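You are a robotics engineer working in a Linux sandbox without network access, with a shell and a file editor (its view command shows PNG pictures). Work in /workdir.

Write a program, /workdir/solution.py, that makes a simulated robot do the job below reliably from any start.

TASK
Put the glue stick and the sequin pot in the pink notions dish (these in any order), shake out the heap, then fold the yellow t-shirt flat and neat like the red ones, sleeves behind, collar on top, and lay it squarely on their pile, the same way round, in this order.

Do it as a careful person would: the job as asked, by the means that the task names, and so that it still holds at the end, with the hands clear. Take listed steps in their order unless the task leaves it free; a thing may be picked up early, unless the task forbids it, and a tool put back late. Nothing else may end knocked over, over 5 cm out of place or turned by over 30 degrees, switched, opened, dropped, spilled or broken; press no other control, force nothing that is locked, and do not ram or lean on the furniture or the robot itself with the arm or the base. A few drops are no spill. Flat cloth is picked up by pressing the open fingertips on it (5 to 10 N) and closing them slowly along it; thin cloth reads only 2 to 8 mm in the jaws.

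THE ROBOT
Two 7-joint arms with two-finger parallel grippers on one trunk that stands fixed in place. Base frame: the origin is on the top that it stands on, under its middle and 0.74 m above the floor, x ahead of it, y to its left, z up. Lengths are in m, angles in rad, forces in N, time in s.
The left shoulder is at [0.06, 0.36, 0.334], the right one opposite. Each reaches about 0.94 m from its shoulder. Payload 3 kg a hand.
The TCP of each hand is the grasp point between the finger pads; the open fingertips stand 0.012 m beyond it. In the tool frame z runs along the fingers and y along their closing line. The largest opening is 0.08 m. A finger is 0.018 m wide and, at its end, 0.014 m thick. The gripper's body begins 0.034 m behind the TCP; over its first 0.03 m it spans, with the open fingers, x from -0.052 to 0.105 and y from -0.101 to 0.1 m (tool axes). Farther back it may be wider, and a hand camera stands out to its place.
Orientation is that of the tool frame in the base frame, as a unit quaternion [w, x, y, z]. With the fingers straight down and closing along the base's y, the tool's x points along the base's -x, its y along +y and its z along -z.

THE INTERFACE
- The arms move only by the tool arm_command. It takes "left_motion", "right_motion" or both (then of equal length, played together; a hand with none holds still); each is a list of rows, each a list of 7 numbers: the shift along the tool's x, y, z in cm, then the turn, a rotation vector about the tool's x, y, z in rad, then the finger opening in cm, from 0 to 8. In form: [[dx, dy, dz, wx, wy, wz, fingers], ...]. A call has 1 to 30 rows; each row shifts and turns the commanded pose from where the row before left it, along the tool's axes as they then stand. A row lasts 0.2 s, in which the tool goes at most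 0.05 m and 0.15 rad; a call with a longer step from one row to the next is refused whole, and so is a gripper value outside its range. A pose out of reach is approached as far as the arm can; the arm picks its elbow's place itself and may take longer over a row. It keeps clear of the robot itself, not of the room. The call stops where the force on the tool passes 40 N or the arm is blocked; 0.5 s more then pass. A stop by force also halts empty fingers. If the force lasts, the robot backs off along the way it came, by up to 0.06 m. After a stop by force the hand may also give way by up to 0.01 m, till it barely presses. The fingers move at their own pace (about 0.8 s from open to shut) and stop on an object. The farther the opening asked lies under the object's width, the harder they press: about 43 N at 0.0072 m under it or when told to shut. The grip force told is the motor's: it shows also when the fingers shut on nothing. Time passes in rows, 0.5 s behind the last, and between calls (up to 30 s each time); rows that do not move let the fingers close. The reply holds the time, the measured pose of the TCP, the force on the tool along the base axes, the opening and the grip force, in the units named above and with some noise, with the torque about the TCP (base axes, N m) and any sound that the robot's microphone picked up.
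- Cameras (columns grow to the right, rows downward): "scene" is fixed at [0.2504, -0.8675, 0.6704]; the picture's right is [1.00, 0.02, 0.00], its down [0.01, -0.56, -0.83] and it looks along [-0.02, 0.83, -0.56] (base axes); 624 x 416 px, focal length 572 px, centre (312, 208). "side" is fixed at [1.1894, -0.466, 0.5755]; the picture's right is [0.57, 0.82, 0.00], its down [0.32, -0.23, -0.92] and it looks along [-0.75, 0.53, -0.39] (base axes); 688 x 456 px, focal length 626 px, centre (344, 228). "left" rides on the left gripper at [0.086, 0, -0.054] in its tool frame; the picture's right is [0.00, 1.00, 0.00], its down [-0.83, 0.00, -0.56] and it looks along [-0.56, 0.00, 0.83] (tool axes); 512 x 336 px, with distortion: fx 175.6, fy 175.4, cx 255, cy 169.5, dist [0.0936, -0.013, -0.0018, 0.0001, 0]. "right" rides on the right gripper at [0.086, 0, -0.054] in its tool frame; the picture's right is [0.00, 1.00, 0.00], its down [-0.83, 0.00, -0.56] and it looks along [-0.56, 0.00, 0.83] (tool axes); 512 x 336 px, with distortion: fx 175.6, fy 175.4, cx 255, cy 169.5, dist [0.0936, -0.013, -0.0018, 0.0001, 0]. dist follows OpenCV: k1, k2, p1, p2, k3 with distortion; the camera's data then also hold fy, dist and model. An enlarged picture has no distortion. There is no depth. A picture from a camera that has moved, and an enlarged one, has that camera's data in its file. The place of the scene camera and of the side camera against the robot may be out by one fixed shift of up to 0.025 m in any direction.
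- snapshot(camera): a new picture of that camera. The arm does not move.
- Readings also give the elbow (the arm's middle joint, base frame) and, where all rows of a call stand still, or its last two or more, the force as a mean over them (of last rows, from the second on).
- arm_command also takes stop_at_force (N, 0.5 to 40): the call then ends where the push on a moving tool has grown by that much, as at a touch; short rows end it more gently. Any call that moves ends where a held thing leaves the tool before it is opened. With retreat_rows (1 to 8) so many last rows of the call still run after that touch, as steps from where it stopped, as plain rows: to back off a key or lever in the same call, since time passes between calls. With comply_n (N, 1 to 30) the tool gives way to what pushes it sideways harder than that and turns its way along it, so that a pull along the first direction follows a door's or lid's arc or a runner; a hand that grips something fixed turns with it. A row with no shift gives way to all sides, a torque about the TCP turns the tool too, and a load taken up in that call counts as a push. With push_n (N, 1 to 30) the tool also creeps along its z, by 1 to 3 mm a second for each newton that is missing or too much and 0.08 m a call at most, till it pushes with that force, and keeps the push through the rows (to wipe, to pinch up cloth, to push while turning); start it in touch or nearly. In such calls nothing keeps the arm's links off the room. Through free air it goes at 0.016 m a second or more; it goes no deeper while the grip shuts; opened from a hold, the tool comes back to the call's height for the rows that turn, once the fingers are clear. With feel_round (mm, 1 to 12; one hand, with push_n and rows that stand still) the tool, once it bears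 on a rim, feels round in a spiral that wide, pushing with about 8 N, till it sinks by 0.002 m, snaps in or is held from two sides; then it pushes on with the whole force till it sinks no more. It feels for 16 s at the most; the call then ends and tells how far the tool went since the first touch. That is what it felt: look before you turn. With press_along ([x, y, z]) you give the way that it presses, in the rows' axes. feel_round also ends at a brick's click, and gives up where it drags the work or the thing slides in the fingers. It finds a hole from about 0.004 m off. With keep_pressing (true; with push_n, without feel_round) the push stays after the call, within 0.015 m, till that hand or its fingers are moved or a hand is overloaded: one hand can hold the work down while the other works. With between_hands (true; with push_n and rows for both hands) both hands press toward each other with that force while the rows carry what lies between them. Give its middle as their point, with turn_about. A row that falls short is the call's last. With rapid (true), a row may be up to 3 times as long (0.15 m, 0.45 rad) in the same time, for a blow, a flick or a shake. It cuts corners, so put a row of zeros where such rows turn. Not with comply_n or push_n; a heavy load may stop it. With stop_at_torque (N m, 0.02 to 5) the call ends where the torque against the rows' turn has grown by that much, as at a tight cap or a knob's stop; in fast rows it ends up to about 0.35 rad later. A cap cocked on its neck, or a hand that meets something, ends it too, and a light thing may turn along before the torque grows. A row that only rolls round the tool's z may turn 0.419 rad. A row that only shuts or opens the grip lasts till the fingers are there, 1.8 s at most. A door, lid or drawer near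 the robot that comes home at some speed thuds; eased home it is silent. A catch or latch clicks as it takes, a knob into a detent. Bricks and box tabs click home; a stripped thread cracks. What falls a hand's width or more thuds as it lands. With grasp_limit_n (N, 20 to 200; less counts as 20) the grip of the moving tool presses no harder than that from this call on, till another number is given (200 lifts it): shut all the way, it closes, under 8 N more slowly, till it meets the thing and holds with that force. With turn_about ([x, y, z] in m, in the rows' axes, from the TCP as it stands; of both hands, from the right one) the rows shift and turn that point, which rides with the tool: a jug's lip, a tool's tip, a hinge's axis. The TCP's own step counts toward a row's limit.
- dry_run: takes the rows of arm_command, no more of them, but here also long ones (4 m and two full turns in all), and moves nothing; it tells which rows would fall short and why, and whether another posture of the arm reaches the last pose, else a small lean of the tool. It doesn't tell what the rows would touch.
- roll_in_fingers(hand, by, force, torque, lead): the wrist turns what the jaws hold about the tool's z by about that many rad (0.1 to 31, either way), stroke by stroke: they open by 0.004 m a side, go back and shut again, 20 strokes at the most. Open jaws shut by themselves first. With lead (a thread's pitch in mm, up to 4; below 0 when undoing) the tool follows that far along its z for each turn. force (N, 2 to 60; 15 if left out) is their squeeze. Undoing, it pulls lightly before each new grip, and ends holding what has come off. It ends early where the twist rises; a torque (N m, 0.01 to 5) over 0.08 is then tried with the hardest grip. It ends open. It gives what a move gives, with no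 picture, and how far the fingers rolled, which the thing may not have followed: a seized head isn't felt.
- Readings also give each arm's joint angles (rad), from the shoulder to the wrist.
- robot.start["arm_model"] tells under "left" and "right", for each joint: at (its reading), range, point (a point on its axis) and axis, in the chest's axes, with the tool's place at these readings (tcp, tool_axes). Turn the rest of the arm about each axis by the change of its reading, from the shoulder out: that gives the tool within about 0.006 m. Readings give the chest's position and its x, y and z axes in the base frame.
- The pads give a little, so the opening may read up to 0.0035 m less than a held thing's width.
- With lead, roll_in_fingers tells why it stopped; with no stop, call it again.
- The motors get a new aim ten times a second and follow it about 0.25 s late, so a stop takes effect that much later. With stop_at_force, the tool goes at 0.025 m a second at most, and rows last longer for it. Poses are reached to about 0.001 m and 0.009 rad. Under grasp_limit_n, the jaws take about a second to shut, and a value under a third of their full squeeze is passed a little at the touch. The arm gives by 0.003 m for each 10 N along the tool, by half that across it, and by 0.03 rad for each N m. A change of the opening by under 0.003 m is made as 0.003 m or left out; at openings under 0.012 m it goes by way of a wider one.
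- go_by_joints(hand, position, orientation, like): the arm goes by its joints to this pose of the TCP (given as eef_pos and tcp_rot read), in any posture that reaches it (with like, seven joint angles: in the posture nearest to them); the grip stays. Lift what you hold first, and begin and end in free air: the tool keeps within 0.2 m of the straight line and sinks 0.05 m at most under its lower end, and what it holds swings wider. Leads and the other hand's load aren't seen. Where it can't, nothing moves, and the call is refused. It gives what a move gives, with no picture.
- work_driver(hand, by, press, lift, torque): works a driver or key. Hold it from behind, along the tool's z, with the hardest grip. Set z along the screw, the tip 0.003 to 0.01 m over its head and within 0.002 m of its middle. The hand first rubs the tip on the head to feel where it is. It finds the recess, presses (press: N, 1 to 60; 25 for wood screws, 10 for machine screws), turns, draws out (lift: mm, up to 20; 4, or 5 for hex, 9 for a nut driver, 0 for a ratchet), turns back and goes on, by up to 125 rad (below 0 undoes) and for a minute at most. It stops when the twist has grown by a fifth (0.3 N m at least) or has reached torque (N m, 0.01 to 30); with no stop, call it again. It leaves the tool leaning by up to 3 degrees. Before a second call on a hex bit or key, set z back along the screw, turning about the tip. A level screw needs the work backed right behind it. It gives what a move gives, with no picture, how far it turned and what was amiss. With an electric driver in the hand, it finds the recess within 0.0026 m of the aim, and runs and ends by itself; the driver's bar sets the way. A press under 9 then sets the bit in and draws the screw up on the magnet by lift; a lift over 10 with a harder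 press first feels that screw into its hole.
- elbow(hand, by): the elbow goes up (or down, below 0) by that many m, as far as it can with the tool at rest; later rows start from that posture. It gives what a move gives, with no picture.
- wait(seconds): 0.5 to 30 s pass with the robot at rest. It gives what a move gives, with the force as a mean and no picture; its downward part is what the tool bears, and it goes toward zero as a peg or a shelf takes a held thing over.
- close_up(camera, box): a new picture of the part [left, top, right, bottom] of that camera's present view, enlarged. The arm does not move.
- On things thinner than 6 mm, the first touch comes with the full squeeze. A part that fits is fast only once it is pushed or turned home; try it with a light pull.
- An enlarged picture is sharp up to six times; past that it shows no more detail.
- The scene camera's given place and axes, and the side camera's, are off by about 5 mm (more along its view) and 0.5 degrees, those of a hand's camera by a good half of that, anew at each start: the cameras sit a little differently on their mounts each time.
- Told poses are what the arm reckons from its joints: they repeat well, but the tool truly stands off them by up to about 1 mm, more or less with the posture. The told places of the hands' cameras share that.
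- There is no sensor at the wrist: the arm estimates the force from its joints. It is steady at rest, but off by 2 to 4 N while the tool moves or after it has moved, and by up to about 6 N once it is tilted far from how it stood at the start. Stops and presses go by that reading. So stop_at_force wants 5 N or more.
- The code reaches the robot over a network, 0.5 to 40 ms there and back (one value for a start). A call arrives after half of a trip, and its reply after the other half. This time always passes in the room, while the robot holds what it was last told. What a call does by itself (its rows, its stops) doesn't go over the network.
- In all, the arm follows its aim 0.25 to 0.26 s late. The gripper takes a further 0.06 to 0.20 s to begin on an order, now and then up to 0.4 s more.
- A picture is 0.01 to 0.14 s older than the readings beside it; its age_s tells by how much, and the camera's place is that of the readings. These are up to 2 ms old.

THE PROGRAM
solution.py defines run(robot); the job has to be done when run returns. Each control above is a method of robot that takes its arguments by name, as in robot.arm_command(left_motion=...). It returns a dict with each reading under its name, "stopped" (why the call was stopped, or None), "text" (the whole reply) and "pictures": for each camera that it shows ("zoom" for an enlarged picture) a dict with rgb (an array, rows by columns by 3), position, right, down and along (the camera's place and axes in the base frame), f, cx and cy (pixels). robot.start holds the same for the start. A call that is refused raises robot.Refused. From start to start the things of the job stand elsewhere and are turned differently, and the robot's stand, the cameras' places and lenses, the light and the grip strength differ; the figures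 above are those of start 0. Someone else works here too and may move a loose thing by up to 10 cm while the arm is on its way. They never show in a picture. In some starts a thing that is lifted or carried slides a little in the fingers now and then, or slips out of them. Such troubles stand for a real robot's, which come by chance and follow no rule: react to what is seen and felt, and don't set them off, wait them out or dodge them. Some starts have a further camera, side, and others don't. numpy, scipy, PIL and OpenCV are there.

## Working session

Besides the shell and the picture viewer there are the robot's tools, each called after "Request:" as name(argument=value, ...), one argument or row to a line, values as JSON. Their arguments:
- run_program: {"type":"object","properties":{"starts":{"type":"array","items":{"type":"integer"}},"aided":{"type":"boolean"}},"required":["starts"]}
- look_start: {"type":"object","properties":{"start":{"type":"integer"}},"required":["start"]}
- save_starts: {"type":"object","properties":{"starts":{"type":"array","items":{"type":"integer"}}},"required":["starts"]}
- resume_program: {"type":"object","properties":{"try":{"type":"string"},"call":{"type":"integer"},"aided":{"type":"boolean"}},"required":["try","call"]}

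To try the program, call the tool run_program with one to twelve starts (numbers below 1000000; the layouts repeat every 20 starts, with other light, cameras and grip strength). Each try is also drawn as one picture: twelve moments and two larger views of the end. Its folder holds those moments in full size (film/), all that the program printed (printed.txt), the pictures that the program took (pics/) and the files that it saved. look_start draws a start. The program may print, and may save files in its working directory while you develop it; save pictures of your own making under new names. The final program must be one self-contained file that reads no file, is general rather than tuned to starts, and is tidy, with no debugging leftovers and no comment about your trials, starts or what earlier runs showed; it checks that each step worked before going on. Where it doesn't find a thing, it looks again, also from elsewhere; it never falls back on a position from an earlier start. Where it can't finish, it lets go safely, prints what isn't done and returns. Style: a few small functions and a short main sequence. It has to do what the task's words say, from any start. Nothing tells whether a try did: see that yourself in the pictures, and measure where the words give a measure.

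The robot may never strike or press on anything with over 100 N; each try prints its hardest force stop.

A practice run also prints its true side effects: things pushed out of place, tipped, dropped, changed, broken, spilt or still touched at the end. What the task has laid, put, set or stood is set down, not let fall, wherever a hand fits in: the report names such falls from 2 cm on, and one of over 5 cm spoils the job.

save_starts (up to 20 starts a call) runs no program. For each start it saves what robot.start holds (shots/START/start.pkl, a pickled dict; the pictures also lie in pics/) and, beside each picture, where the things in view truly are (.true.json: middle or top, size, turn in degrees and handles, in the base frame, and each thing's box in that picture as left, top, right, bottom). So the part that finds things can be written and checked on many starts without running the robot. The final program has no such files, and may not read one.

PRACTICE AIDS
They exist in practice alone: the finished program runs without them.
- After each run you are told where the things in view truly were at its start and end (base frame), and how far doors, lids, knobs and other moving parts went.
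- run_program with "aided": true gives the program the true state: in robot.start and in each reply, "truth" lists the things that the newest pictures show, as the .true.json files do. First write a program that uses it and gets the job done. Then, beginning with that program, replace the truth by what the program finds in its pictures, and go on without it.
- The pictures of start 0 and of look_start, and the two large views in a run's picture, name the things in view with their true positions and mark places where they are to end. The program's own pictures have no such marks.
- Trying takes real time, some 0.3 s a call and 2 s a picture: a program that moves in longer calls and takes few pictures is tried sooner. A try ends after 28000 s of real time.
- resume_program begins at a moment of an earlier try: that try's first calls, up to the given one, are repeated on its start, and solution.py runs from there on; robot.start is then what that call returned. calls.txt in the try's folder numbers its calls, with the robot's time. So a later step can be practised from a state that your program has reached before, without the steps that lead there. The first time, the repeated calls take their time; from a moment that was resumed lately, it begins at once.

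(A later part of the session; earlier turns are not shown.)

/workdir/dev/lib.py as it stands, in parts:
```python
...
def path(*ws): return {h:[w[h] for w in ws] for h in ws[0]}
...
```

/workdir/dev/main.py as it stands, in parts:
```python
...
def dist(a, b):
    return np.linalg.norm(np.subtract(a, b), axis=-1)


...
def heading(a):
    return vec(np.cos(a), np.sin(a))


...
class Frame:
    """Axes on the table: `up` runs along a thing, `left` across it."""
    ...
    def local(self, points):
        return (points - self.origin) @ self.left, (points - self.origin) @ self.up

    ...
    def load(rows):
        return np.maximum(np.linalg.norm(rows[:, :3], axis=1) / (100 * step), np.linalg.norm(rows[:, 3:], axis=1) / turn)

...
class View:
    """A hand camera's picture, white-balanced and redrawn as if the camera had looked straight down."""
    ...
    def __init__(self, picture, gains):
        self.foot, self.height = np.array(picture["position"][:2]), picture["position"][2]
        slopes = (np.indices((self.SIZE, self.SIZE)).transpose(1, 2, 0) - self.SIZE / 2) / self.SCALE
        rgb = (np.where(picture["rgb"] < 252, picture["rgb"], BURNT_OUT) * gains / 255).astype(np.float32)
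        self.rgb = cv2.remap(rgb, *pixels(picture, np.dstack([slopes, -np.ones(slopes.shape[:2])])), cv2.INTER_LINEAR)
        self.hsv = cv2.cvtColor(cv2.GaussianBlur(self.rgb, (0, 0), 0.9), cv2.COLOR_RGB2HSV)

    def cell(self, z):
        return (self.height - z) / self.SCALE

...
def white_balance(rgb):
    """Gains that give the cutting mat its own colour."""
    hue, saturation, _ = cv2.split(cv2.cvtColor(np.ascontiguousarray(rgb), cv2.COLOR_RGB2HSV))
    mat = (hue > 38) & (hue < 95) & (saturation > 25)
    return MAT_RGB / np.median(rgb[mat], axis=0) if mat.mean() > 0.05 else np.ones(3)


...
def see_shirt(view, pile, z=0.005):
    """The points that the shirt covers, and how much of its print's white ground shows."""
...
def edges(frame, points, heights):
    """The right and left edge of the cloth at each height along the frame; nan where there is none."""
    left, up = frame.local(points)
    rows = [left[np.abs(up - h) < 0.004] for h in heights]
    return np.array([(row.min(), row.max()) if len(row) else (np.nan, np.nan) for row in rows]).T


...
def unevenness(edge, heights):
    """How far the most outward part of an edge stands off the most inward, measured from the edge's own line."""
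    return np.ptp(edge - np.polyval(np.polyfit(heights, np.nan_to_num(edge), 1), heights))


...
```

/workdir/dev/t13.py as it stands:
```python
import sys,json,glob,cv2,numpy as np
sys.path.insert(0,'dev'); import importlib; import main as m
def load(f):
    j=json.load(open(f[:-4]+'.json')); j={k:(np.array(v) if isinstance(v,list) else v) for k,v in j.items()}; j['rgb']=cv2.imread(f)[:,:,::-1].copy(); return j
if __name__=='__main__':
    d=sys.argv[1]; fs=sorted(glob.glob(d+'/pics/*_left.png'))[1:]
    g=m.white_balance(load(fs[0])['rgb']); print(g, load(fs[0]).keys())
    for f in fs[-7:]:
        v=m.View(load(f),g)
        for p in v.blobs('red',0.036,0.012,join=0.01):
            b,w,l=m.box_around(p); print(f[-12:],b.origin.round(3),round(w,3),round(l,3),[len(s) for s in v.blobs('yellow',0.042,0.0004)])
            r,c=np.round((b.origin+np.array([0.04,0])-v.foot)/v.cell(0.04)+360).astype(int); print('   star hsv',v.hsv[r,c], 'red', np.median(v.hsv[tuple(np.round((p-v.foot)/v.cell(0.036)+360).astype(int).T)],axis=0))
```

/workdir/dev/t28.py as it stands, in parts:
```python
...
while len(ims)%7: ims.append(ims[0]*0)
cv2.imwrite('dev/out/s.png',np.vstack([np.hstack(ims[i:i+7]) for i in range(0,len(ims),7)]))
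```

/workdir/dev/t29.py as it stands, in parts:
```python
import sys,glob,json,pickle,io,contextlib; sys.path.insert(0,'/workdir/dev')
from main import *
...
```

```bash
cd /workdir && cat > dev/d39.py <<'E'
D={447:((.346,-.065,57),(.349,-.074),[[0.262,-0.063,0.048],[0.297,-0.063,0.051],[0.33,-0.009,0.049],[0.335,-0.023,0.066],[0.263,0.008,0.043]]),
451:((.351,-.069,60),(.349,-.073),[[0.255,-0.06,0.051],[0.297,-0.01,0.051],[0.299,-0.049,0.046],[0.343,-0.037,0.059],[0.251,-0.005,0.042]]),
443:((.504,-.045,87),(.504,-.044),[[0.438,-0.054,0.051],[0.432,-0.016,0.047],[0.45,0.01,0.053],[0.475,-0.103,0.051],[0.386,-0.041,0.034]]),
}
E
cat > dev/t30.py <<'E'
import sys,glob,json; sys.path.insert(0,'/workdir/dev')
from main import *
from t13 import load
from d39 import D
ims=[]
for k,((x,y,t),m,P) in D.items():
    d=glob.glob('runs/0[34]?_start%d'%k)[-1]
    fs=sorted(glob.glob(d+'/pics/*_left.png'),key=lambda f:int(f.split('/')[-1].split('_')[0]))
    g=white_balance(load(fs[1])['rgb']); v=View(load(fs[-1]),g); pile=Frame((x,y),heading(np.radians(t+90)))
    c=see_shirt(v,pile,0.054); l,u=pile.local(c.points)
    H=np.arange(-0.08,0.085,0.005); E=edges(pile,c.points,H)
    pos=[np.array(json.load(open(f[:-4]+'.json'))['position']) for f in fs]
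    seq=''.join('P' if p[2]<0.455 else 'c' for p in pos if dist(p[:2],pile.origin)<0.03 and 0.42<p[2]<0.49)
    print(k,'l/r',np.round(1000*np.array([l.max(),l.min()])),'t/b',np.round(1000*np.array([u.max(),u.min()])),'size',round(1000*np.ptp(l)),round(1000*np.ptp(u)),'uneven',[round(1000*unevenness(e,H)) for e in E],'skew',round(np.degrees(np.polyfit(H,E.mean(0),1)[0]),1),seq,'|',*[n+str([round(1000*a) for a in pile.local(np.array(p[:2]))]+[round(1000*p[2])]) for n,p in zip('ABCDN',P)])
    L,U=np.meshgrid(np.arange(0.16,-0.16,-0.0008),np.arange(0.16,-0.16,-0.0008)); q=pile.origin+L[...,None]*pile.left+U[...,None]*pile.up
    rc=((q-v.foot)/v.cell(0.054)+360).astype(np.float32); im=np.ascontiguousarray(np.clip(cv2.remap(v.rgb,rc[...,1],rc[...,0],1)*255,0,255).astype(np.uint8)[:,:,::-1])
    cv2.rectangle(im,(200-118,200-143),(200+118,200+143),(255,255,255),1); cv2.putText(im,str(k),(4,18),0,0.7,(255,255,255),2)
    last=cv2.imread(sorted(glob.glob(d+'/film/*.png'))[-1]); ims.append(np.vstack([im,cv2.resize(last,(400,267),interpolation=cv2.INTER_AREA)]))
while len(ims)%4: ims.append(ims[0]*0)
cv2.imwrite('dev/out/s.png',np.vstack([np.hstack(ims[i:i+4]) for i in range(0,len(ims),4)]))
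E
python dev/t30.py; cat runs/039_*/printed.txt; cut -d' ' -f4- runs/039_start447/calls.txt | sort | uniq -c
```

```text
447 l/r [107. -92.] t/b [ 116. -114.] size 199 229 uneven [11, 5] skew -5.2 PPcPcc | A[44, 72, 48] B[25, 42, 51] C[-38, 44, 49] D[-29, 32, 66] N[-16, 109, 43]
451 l/r [110. -96.] t/b [ 123. -108.] size 206 231 uneven [5, 4] skew -2.4 PPcc | A[40, 88, 51] B[-24, 76, 51] C[9, 55, 46] D[-24, 23, 59] N[-5, 119, 42]
443 l/r [ 89. -89.] t/b [ 132. -105.] size 178 237 uneven [3, 3] skew -0.2 PPcc | A[12, 65, 51] B[-25, 73, 47] C[-52, 57, 53] D[59, 26, 51] N[2, 118, 34]
    356 arm_command
     17 go_by_joints
     91 snapshot
```

View /workdir/dev/out/s.png

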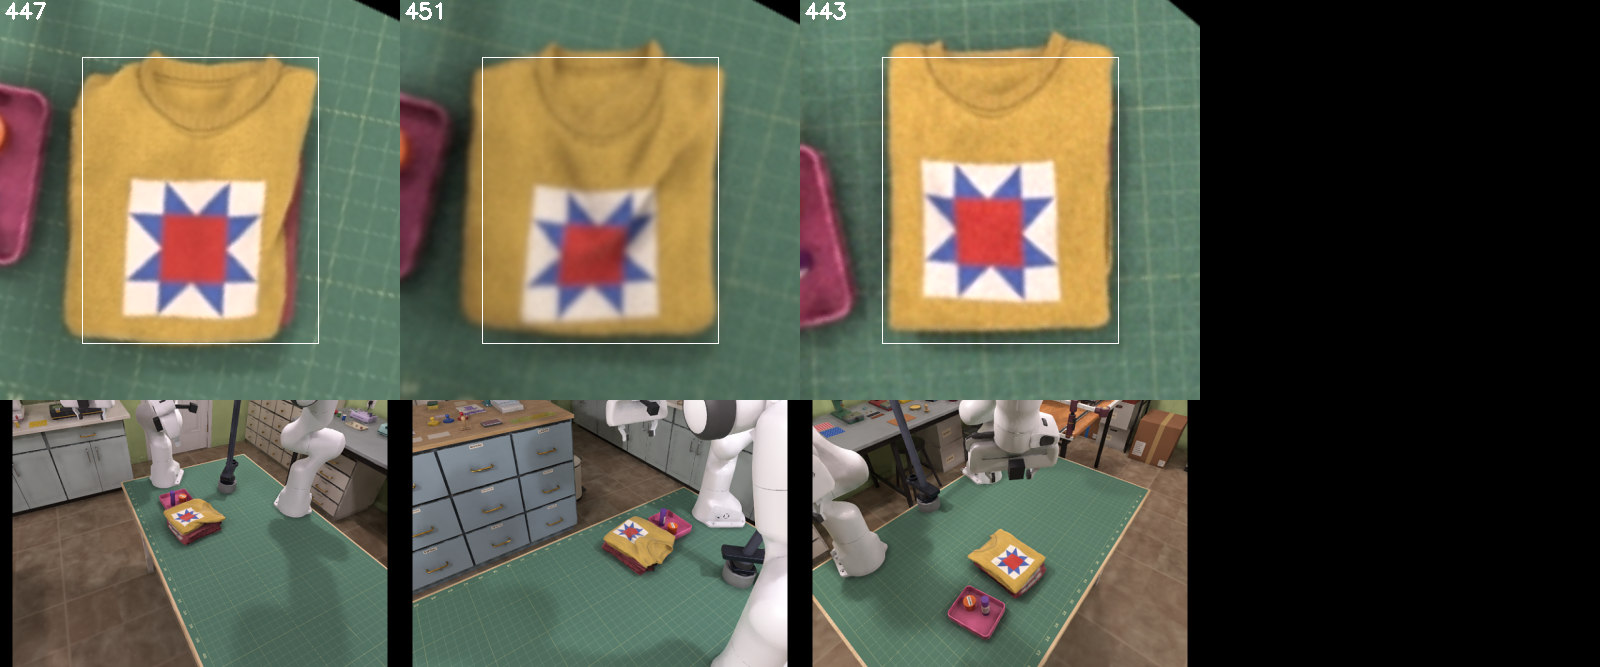

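Request:
run_program(
  starts=[446,440],
)

```text
start 446: the program ran to its end; ended at 638 s after 361 calls; force stops 0; side effects: none; picture: runs/040_start446/film.png
truly, at the start (base frame, m): glue stick middle [0.486, 0.183, 0.036], turned 73.0 degrees; pink notions dish top [0.381, -0.191, 0.004], turned 86.0 degrees; sequin pot middle [0.444, 0.574, 0.015], turned 102.0 degrees; yellow t-shirt middle [0.447, 0.361, 0.032], its own corners (two of the hem, then the upper outer ends) [[0.526, 0.366, 0.001], [0.454, 0.356, 0.001], [0.397, 0.459, 0.001], [0.502, 0.284, 0.001]], the middle of its top edge [0.363, 0.383, 0.005], 21% lying open; folded red t-shirt middle [0.392, 0.014, 0.031], turned 90.0 degrees; folded red t-shirt middle [0.393, 0.023, 0.01], turned 88.0 degrees
truly, at the end (base frame, m): glue stick middle [0.401, -0.181, 0.04], turned 12.0 degrees; pink notions dish top [0.379, -0.19, 0.004], turned 86.0 degrees; sequin pot middle [0.348, -0.182, 0.019], turned -20.0 degrees; yellow t-shirt middle [0.389, 0.02, 0.051], its own corners (two of the hem, then the upper outer ends) [[0.313, -0.055, 0.046], [0.334, 0.065, 0.05], [0.323, 0.007, 0.043], [0.364, 0.036, 0.057]], the middle of its top edge [0.274, 0.022, 0.025], 32% lying open; folded red t-shirt middle [0.392, 0.014, 0.031], turned 90.0 degrees; folded red t-shirt middle [0.393, 0.023, 0.01], turned 88.0 degrees; notions dish middle [0.379, -0.19, 0.014], turned 86.0 degrees
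truly, parts that move: quilting frame front left post lock turns from 0 (shut) to 80 (open) degrees: -0 at the start, -0 to -0 on the way, -0 at the end

start 440: the program ran to its end; ended at 751 s after 441 calls; force stops 0; side effects: none; picture: runs/040_start440/film.png
truly, at the start (base frame, m): glue stick middle [0.455, -0.005, 0.036], turned 21.0 degrees; pink notions dish top [0.163, -0.217, 0.004], turned 44.0 degrees; sequin pot middle [0.714, 0.312, 0.015], turned 46.0 degrees; yellow t-shirt middle [0.571, 0.151, 0.032], its own corners (two of the hem, then the upper outer ends) [[0.63, 0.099, 0.001], [0.573, 0.143, 0.001], [0.606, 0.255, 0.001], [0.556, 0.058, 0.001]], the middle of its top edge [0.528, 0.226, 0.005], 21% lying open; folded red t-shirt middle [0.251, -0.049, 0.031], turned 44.0 degrees; folded red t-shirt middle [0.259, -0.043, 0.01], turned 42.0 degrees
truly, at the end (base frame, m): glue stick middle [0.187, -0.223, 0.04], turned -72.0 degrees; pink notions dish top [0.162, -0.216, 0.004], turned 44.0 degrees; sequin pot middle [0.147, -0.188, 0.019], turned -84.0 degrees; yellow t-shirt middle [0.254, -0.054, 0.053], its own corners (two of the hem, then the upper outer ends) [[0.168, -0.038, 0.05], [0.226, 0.019, 0.047], [0.218, 0.01, 0.047], [0.259, -0.045, 0.047]], the middle of its top edge [0.167, 0.033, 0.041], 31% lying open; folded red t-shirt middle [0.252, -0.049, 0.031], turned 44.0 degrees; folded red t-shirt middle [0.259, -0.043, 0.01], turned 42.0 degrees; notions dish middle [0.162, -0.216, 0.014], turned 44.0 degrees
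truly, parts that move: quilting frame front left post lock turns from 0 (shut) to 80 (open) degrees: -0 at the start, -0 to -0 on the way, -0 at the end
```

```bash
cd /workdir && python - <<'E'
s=open('dev/d39.py').read().rstrip().rstrip('}')
s+='''446:((.392,.014,90),(.389,.02),[[0.313,-0.055,0.046],[0.334,0.065,0.05],[0.323,0.007,0.043],[0.364,0.036,0.057],[0.274,0.022,0.025]]),
440:((.252,-.049,44),(.254,-.054),[[0.168,-0.038,0.05],[0.226,0.019,0.047],[0.218,0.01,0.047],[0.259,-0.045,0.047],[0.167,0.033,0.041]]),
}
'''
open('dev/d39.py','w').write(s)
E
python dev/t30.py; cat runs/040_*/printed.txt
# how often each notion was reached for (low pictures away from the dish), and how often the shirt was laid
python - <<'E'
import glob,json,numpy as np
for d in sorted(glob.glob('runs/03[89]_*')+glob.glob('runs/040_*')):
    fs=sorted(glob.glob(d+'/pics/*_left.json'),key=lambda f:int(f.split('/')[-1].split('_')[0]))
    P=[np.array(json.load(open(f))['position']) for f in fs]
    out=[]
    for f,p in zip(fs,P):
        n=int(f.split('/')[-1].split('_')[0])
        if 0.42<p[2]<0.455 and p[1]>-0.12 and n>20: break
        if p[2]<0.28: out.append('%.2f,%.2f,%.2f'%tuple(p))
    print(d[5:],len(out),*out)
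E
cmp solution.py dev/main.py && cmp solution.py runs/040_start440/solution.py && echo same; grep -n "#" solution.py | grep -v -- "-----"
```

```text
447 l/r [107. -92.] t/b [ 116. -114.] size 199 229 uneven [11, 5] skew -5.2 PPcPcc | A[44, 72, 48] B[25, 42, 51] C[-38, 44, 49] D[-29, 32, 66] N[-16, 109, 43]
451 l/r [110. -96.] t/b [ 123. -108.] size 206 231 uneven [5, 4] skew -2.4 PPcc | A[40, 88, 51] B[-24, 76, 51] C[9, 55, 46] D[-24, 23, 59] N[-5, 119, 42]
443 l/r [ 89. -89.] t/b [ 132. -105.] size 178 237 uneven [3, 3] skew -0.2 PPcc | A[12, 65, 51] B[-25, 73, 47] C[-52, 57, 53] D[59, 26, 51] N[2, 118, 34]
446 l/r [ 104. -104.] t/b [ 138. -102.] size 209 240 uneven [8, 13] skew 0.3 PPcc | A[69, 79, 46] B[-51, 58, 50] C[7, 69, 43] D[-22, 28, 57] N[-8, 118, 25]
440 l/r [100. -96.] t/b [ 131. -113.] size 196 244 uneven [3, 7] skew -0.9 PPcPcc | A[53, 66, 50] B[-29, 67, 47] C[-17, 66, 47] D[-8, -2, 47] N[4, 118, 41]
038_start420 3 0.63,0.32,0.15 0.21,-0.13,0.21 0.21,-0.12,0.17
038_start422 3 0.73,0.31,0.15 0.27,-0.09,0.21 0.27,-0.10,0.17
038_start423 3 0.51,0.51,0.15 0.49,-0.16,0.21 0.49,-0.16,0.17
038_start425 3 0.73,0.32,0.15 0.27,-0.13,0.21 0.27,-0.13,0.17
038_start427 5 0.72,0.31,0.15 0.72,0.31,0.15 0.68,0.28,0.15 0.27,-0.12,0.21 0.27,-0.13,0.17
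038_start428 3 0.72,0.32,0.15 0.29,-0.16,0.21 0.29,-0.15,0.17
038_start429 3 0.73,0.33,0.15 0.24,-0.11,0.21 0.24,-0.11,0.17
038_start431 5 0.72,0.31,0.15 0.72,0.31,0.17 0.68,0.36,0.15 0.28,-0.14,0.21 0.28,-0.14,0.17
038_start432 3 0.72,0.32,0.15 0.28,-0.13,0.21 0.28,-0.13,0.17
038_start434 3 0.71,0.31,0.15 0.26,-0.12,0.21 0.27,-0.12,0.17
038_start435 3 0.71,0.30,0.15 0.26,-0.12,0.21 0.26,-0.12,0.17
038_start439 3 0.72,0.30,0.15 0.26,-0.12,0.21 0.26,-0.12,0.17
039_start443 5 0.51,0.51,0.15 0.51,0.51,0.15 0.59,0.49,0.15 0.49,-0.15,0.21 0.49,-0.15,0.17
039_start447 3 0.72,0.31,0.15 0.26,-0.13,0.21 0.26,-0.13,0.17
039_start451 3 0.72,0.30,0.15 0.28,-0.14,0.21 0.28,-0.14,0.17
040_start440 3 0.63,0.32,0.15 0.21,-0.12,0.21 0.21,-0.12,0.17
040_start446 8 0.37,0.53,0.15 0.36,-0.09,0.21 0.35,-0.09,0.17 0.40,0.21,0.18 0.41,-0.09,0.24 0.40,0.21,0.18 0.41,-0.09,0.24 0.41,-0.09,0.20
same
25:BURNT_OUT = 288.0  # what a channel at its ceiling is taken to be
26:COLOURS = {  # hue from and to in degrees, least saturation
36:SPLAY = 0.3  # the left hand's lean that keeps the wrists apart when the hands work side by side
117:# A pose is a place, a yaw and a tilt: the way that the fingers lean from straight down, times the angle.
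168:            return usable_yaw(hand, p, angle(-way * lean)), way * lean  # the camera on the upper side
339:        if dist(self.place(hand), p) > 0.05:  # it could not rise leaning as it was
946:    aim = Frame(pile.at(-0.004, 0), pile.up + 0.03 * pile.left)  # the cloth settles a little off the hands' path
```

View /workdir/dev/out/s.png

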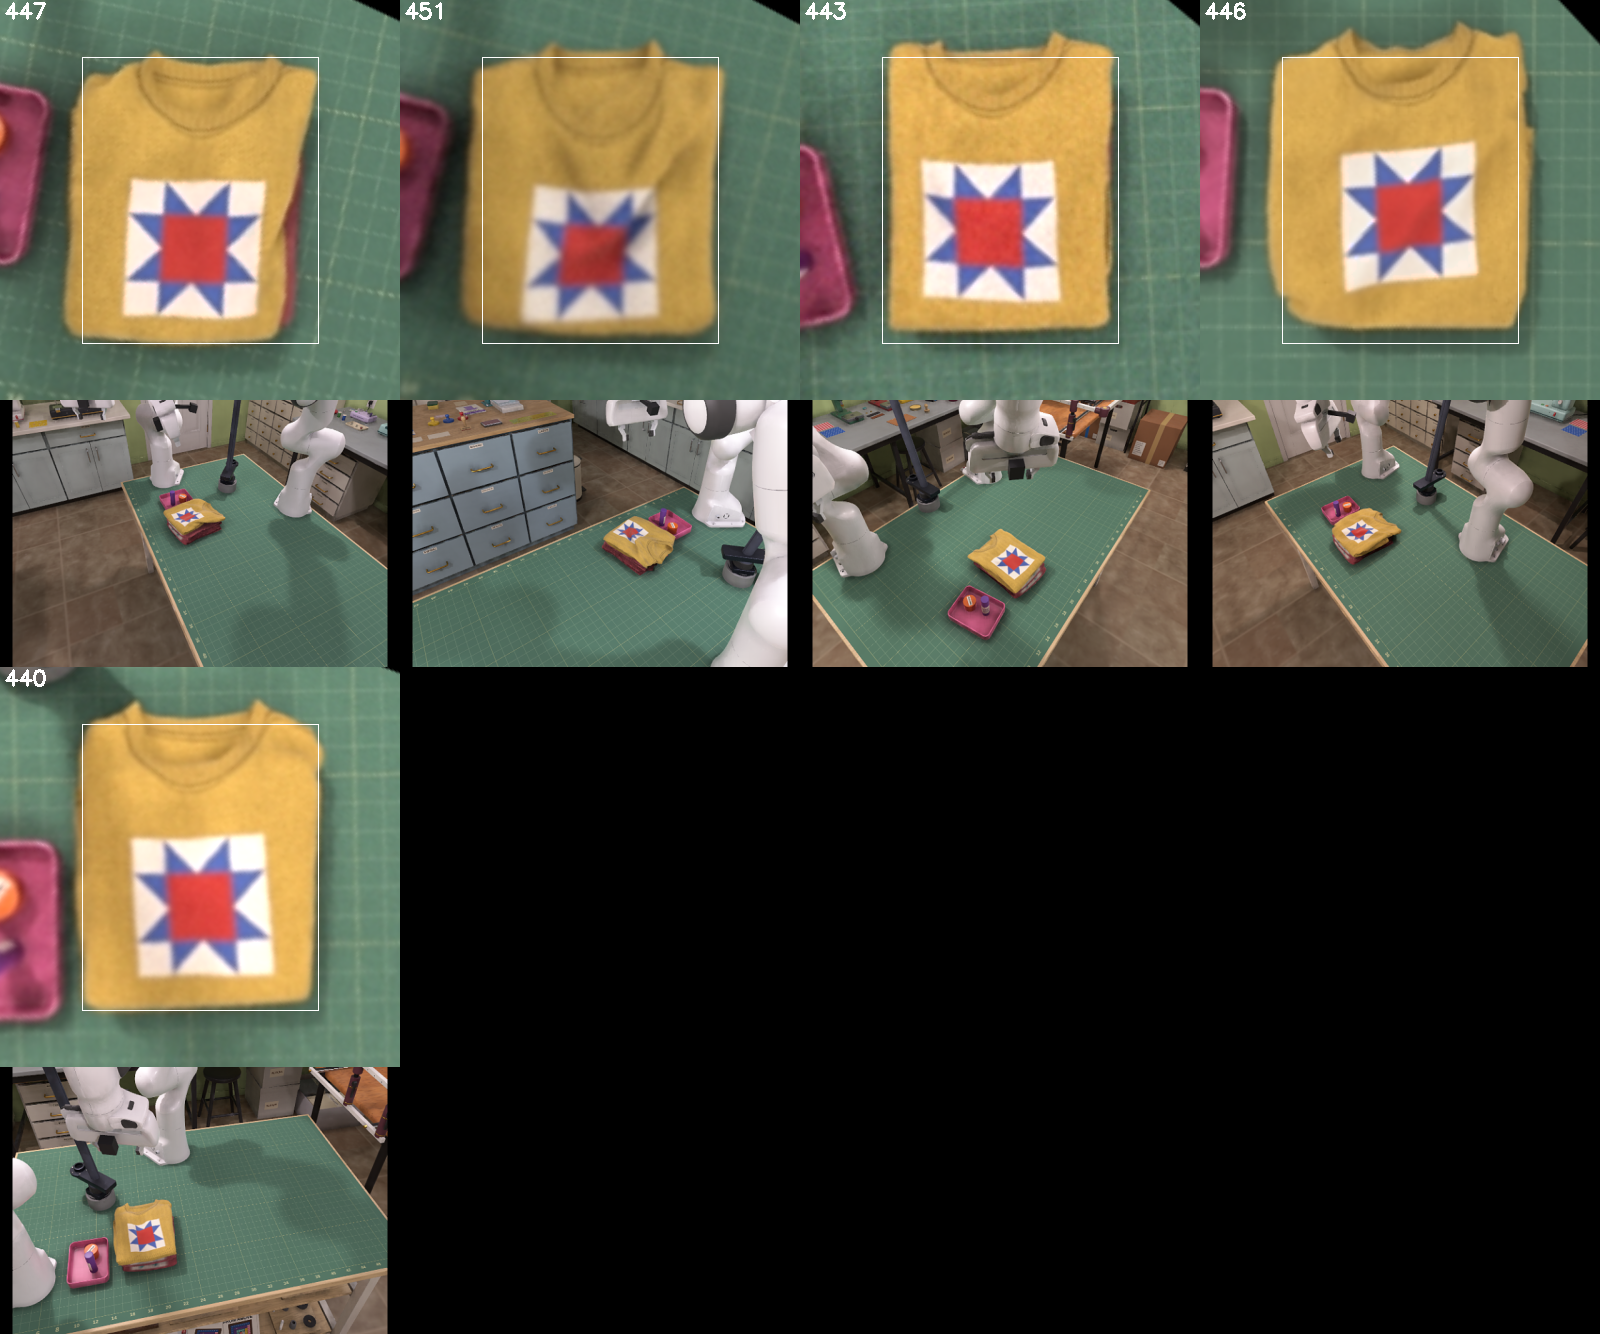

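```bash
cd /workdir && python - <<'E'
import glob,json,numpy as np,cv2
rows=[]
for d,lo,hi in (('runs/040_start446',40,100),('runs/039_start443',12,45),('runs/038_start431',12,45),('runs/038_start427',12,45)):
    fs=sorted(glob.glob(d+'/pics/*_left.json'),key=lambda f:int(f.split('/')[-1].split('_')[0])); ims=[]
    for f in fs:
        n=int(f.split('/')[-1].split('_')[0]); p=json.load(open(f))['position']
        if lo<=n<=hi and p[2]<0.4:
            im=cv2.resize(cv2.imread(f[:-5]+'.png'),(256,168),interpolation=cv2.INTER_AREA); cv2.putText(im,'%s:%d %.2f %.2f %.2f'%(d[-3:],n,*p),(3,13),0,0.45,(255,255,255),1); ims.append(im)
    while len(ims)%7: ims.append(ims[0]*0)
    rows+=[np.hstack(ims[i:i+7]) for i in range(0,len(ims),7)]
cv2.imwrite('dev/out/s.png',np.vstack(rows))
E
sed -n 38,90p runs/040_start446/calls.txt | tr '\n' ';'
```

```text
38 56.8 s arm_command;39 56.8 s snapshot;40 58.9 s arm_command;41 58.9 s snapshot;42 60.9 s arm_command;43 60.9 s snapshot;44 63.1 s arm_command;45 63.1 s snapshot;46 65.5 s arm_command;47 65.5 s snapshot;48 67.1 s arm_command;49 67.1 s snapshot;50 70.8 s arm_command;51 73.3 s arm_command;52 74.2 s arm_command;53 75.0 s arm_command;54 77.5 s arm_command;55 78.8 s arm_command;56 78.9 s snapshot;57 80.6 s arm_command;58 80.6 s snapshot;59 83.2 s arm_command;60 83.2 s snapshot;61 85.6 s arm_command;62 85.6 s snapshot;63 87.2 s arm_command;64 87.2 s snapshot;65 90.9 s arm_command;66 93.4 s arm_command;67 94.3 s arm_command;68 95.6 s arm_command;69 98.7 s arm_command;70 98.7 s snapshot;71 100.6 s arm_command;72 102.8 s arm_command;73 103.7 s arm_command;74 104.8 s arm_command;75 106.1 s arm_command;76 106.1 s snapshot;77 108.0 s arm_command;78 108.0 s snapshot;79 109.4 s arm_command;80 109.4 s snapshot;81 112.2 s arm_command;82 112.2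 s snapshot;83 114.2 s arm_command;84 114.2 s snapshot;85 116.9 s arm_command;86 116.9 s snapshot;87 120.0 s arm_command;88 120.7 s arm_command;89 121.4 s arm_command;90 126.9 s arm_command;
```

View /workdir/dev/out/s.png

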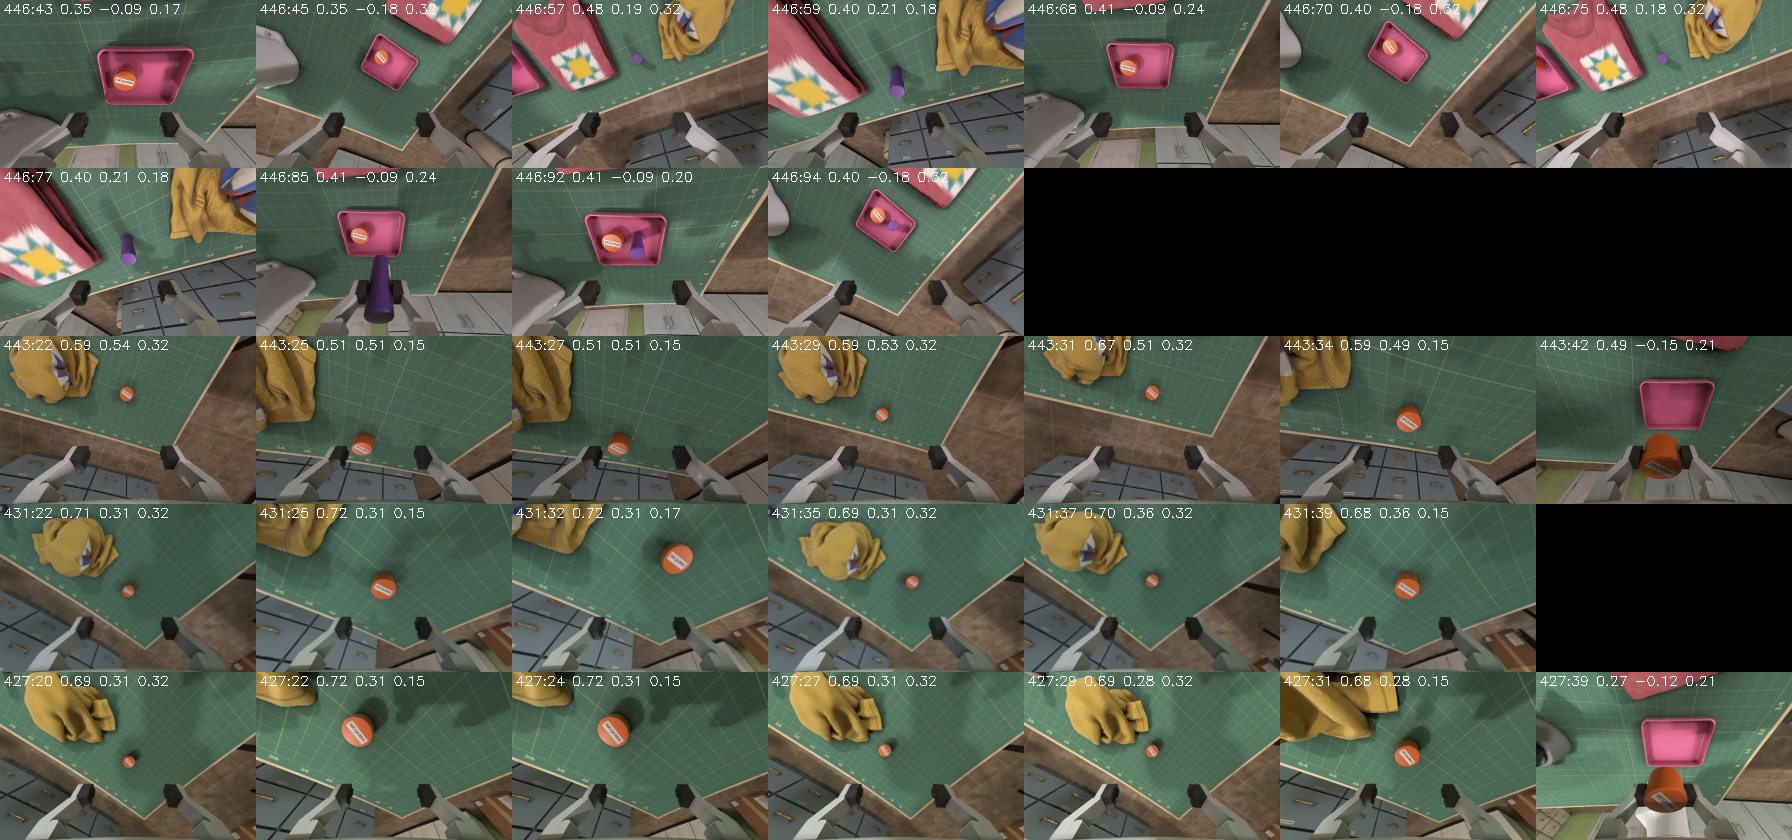

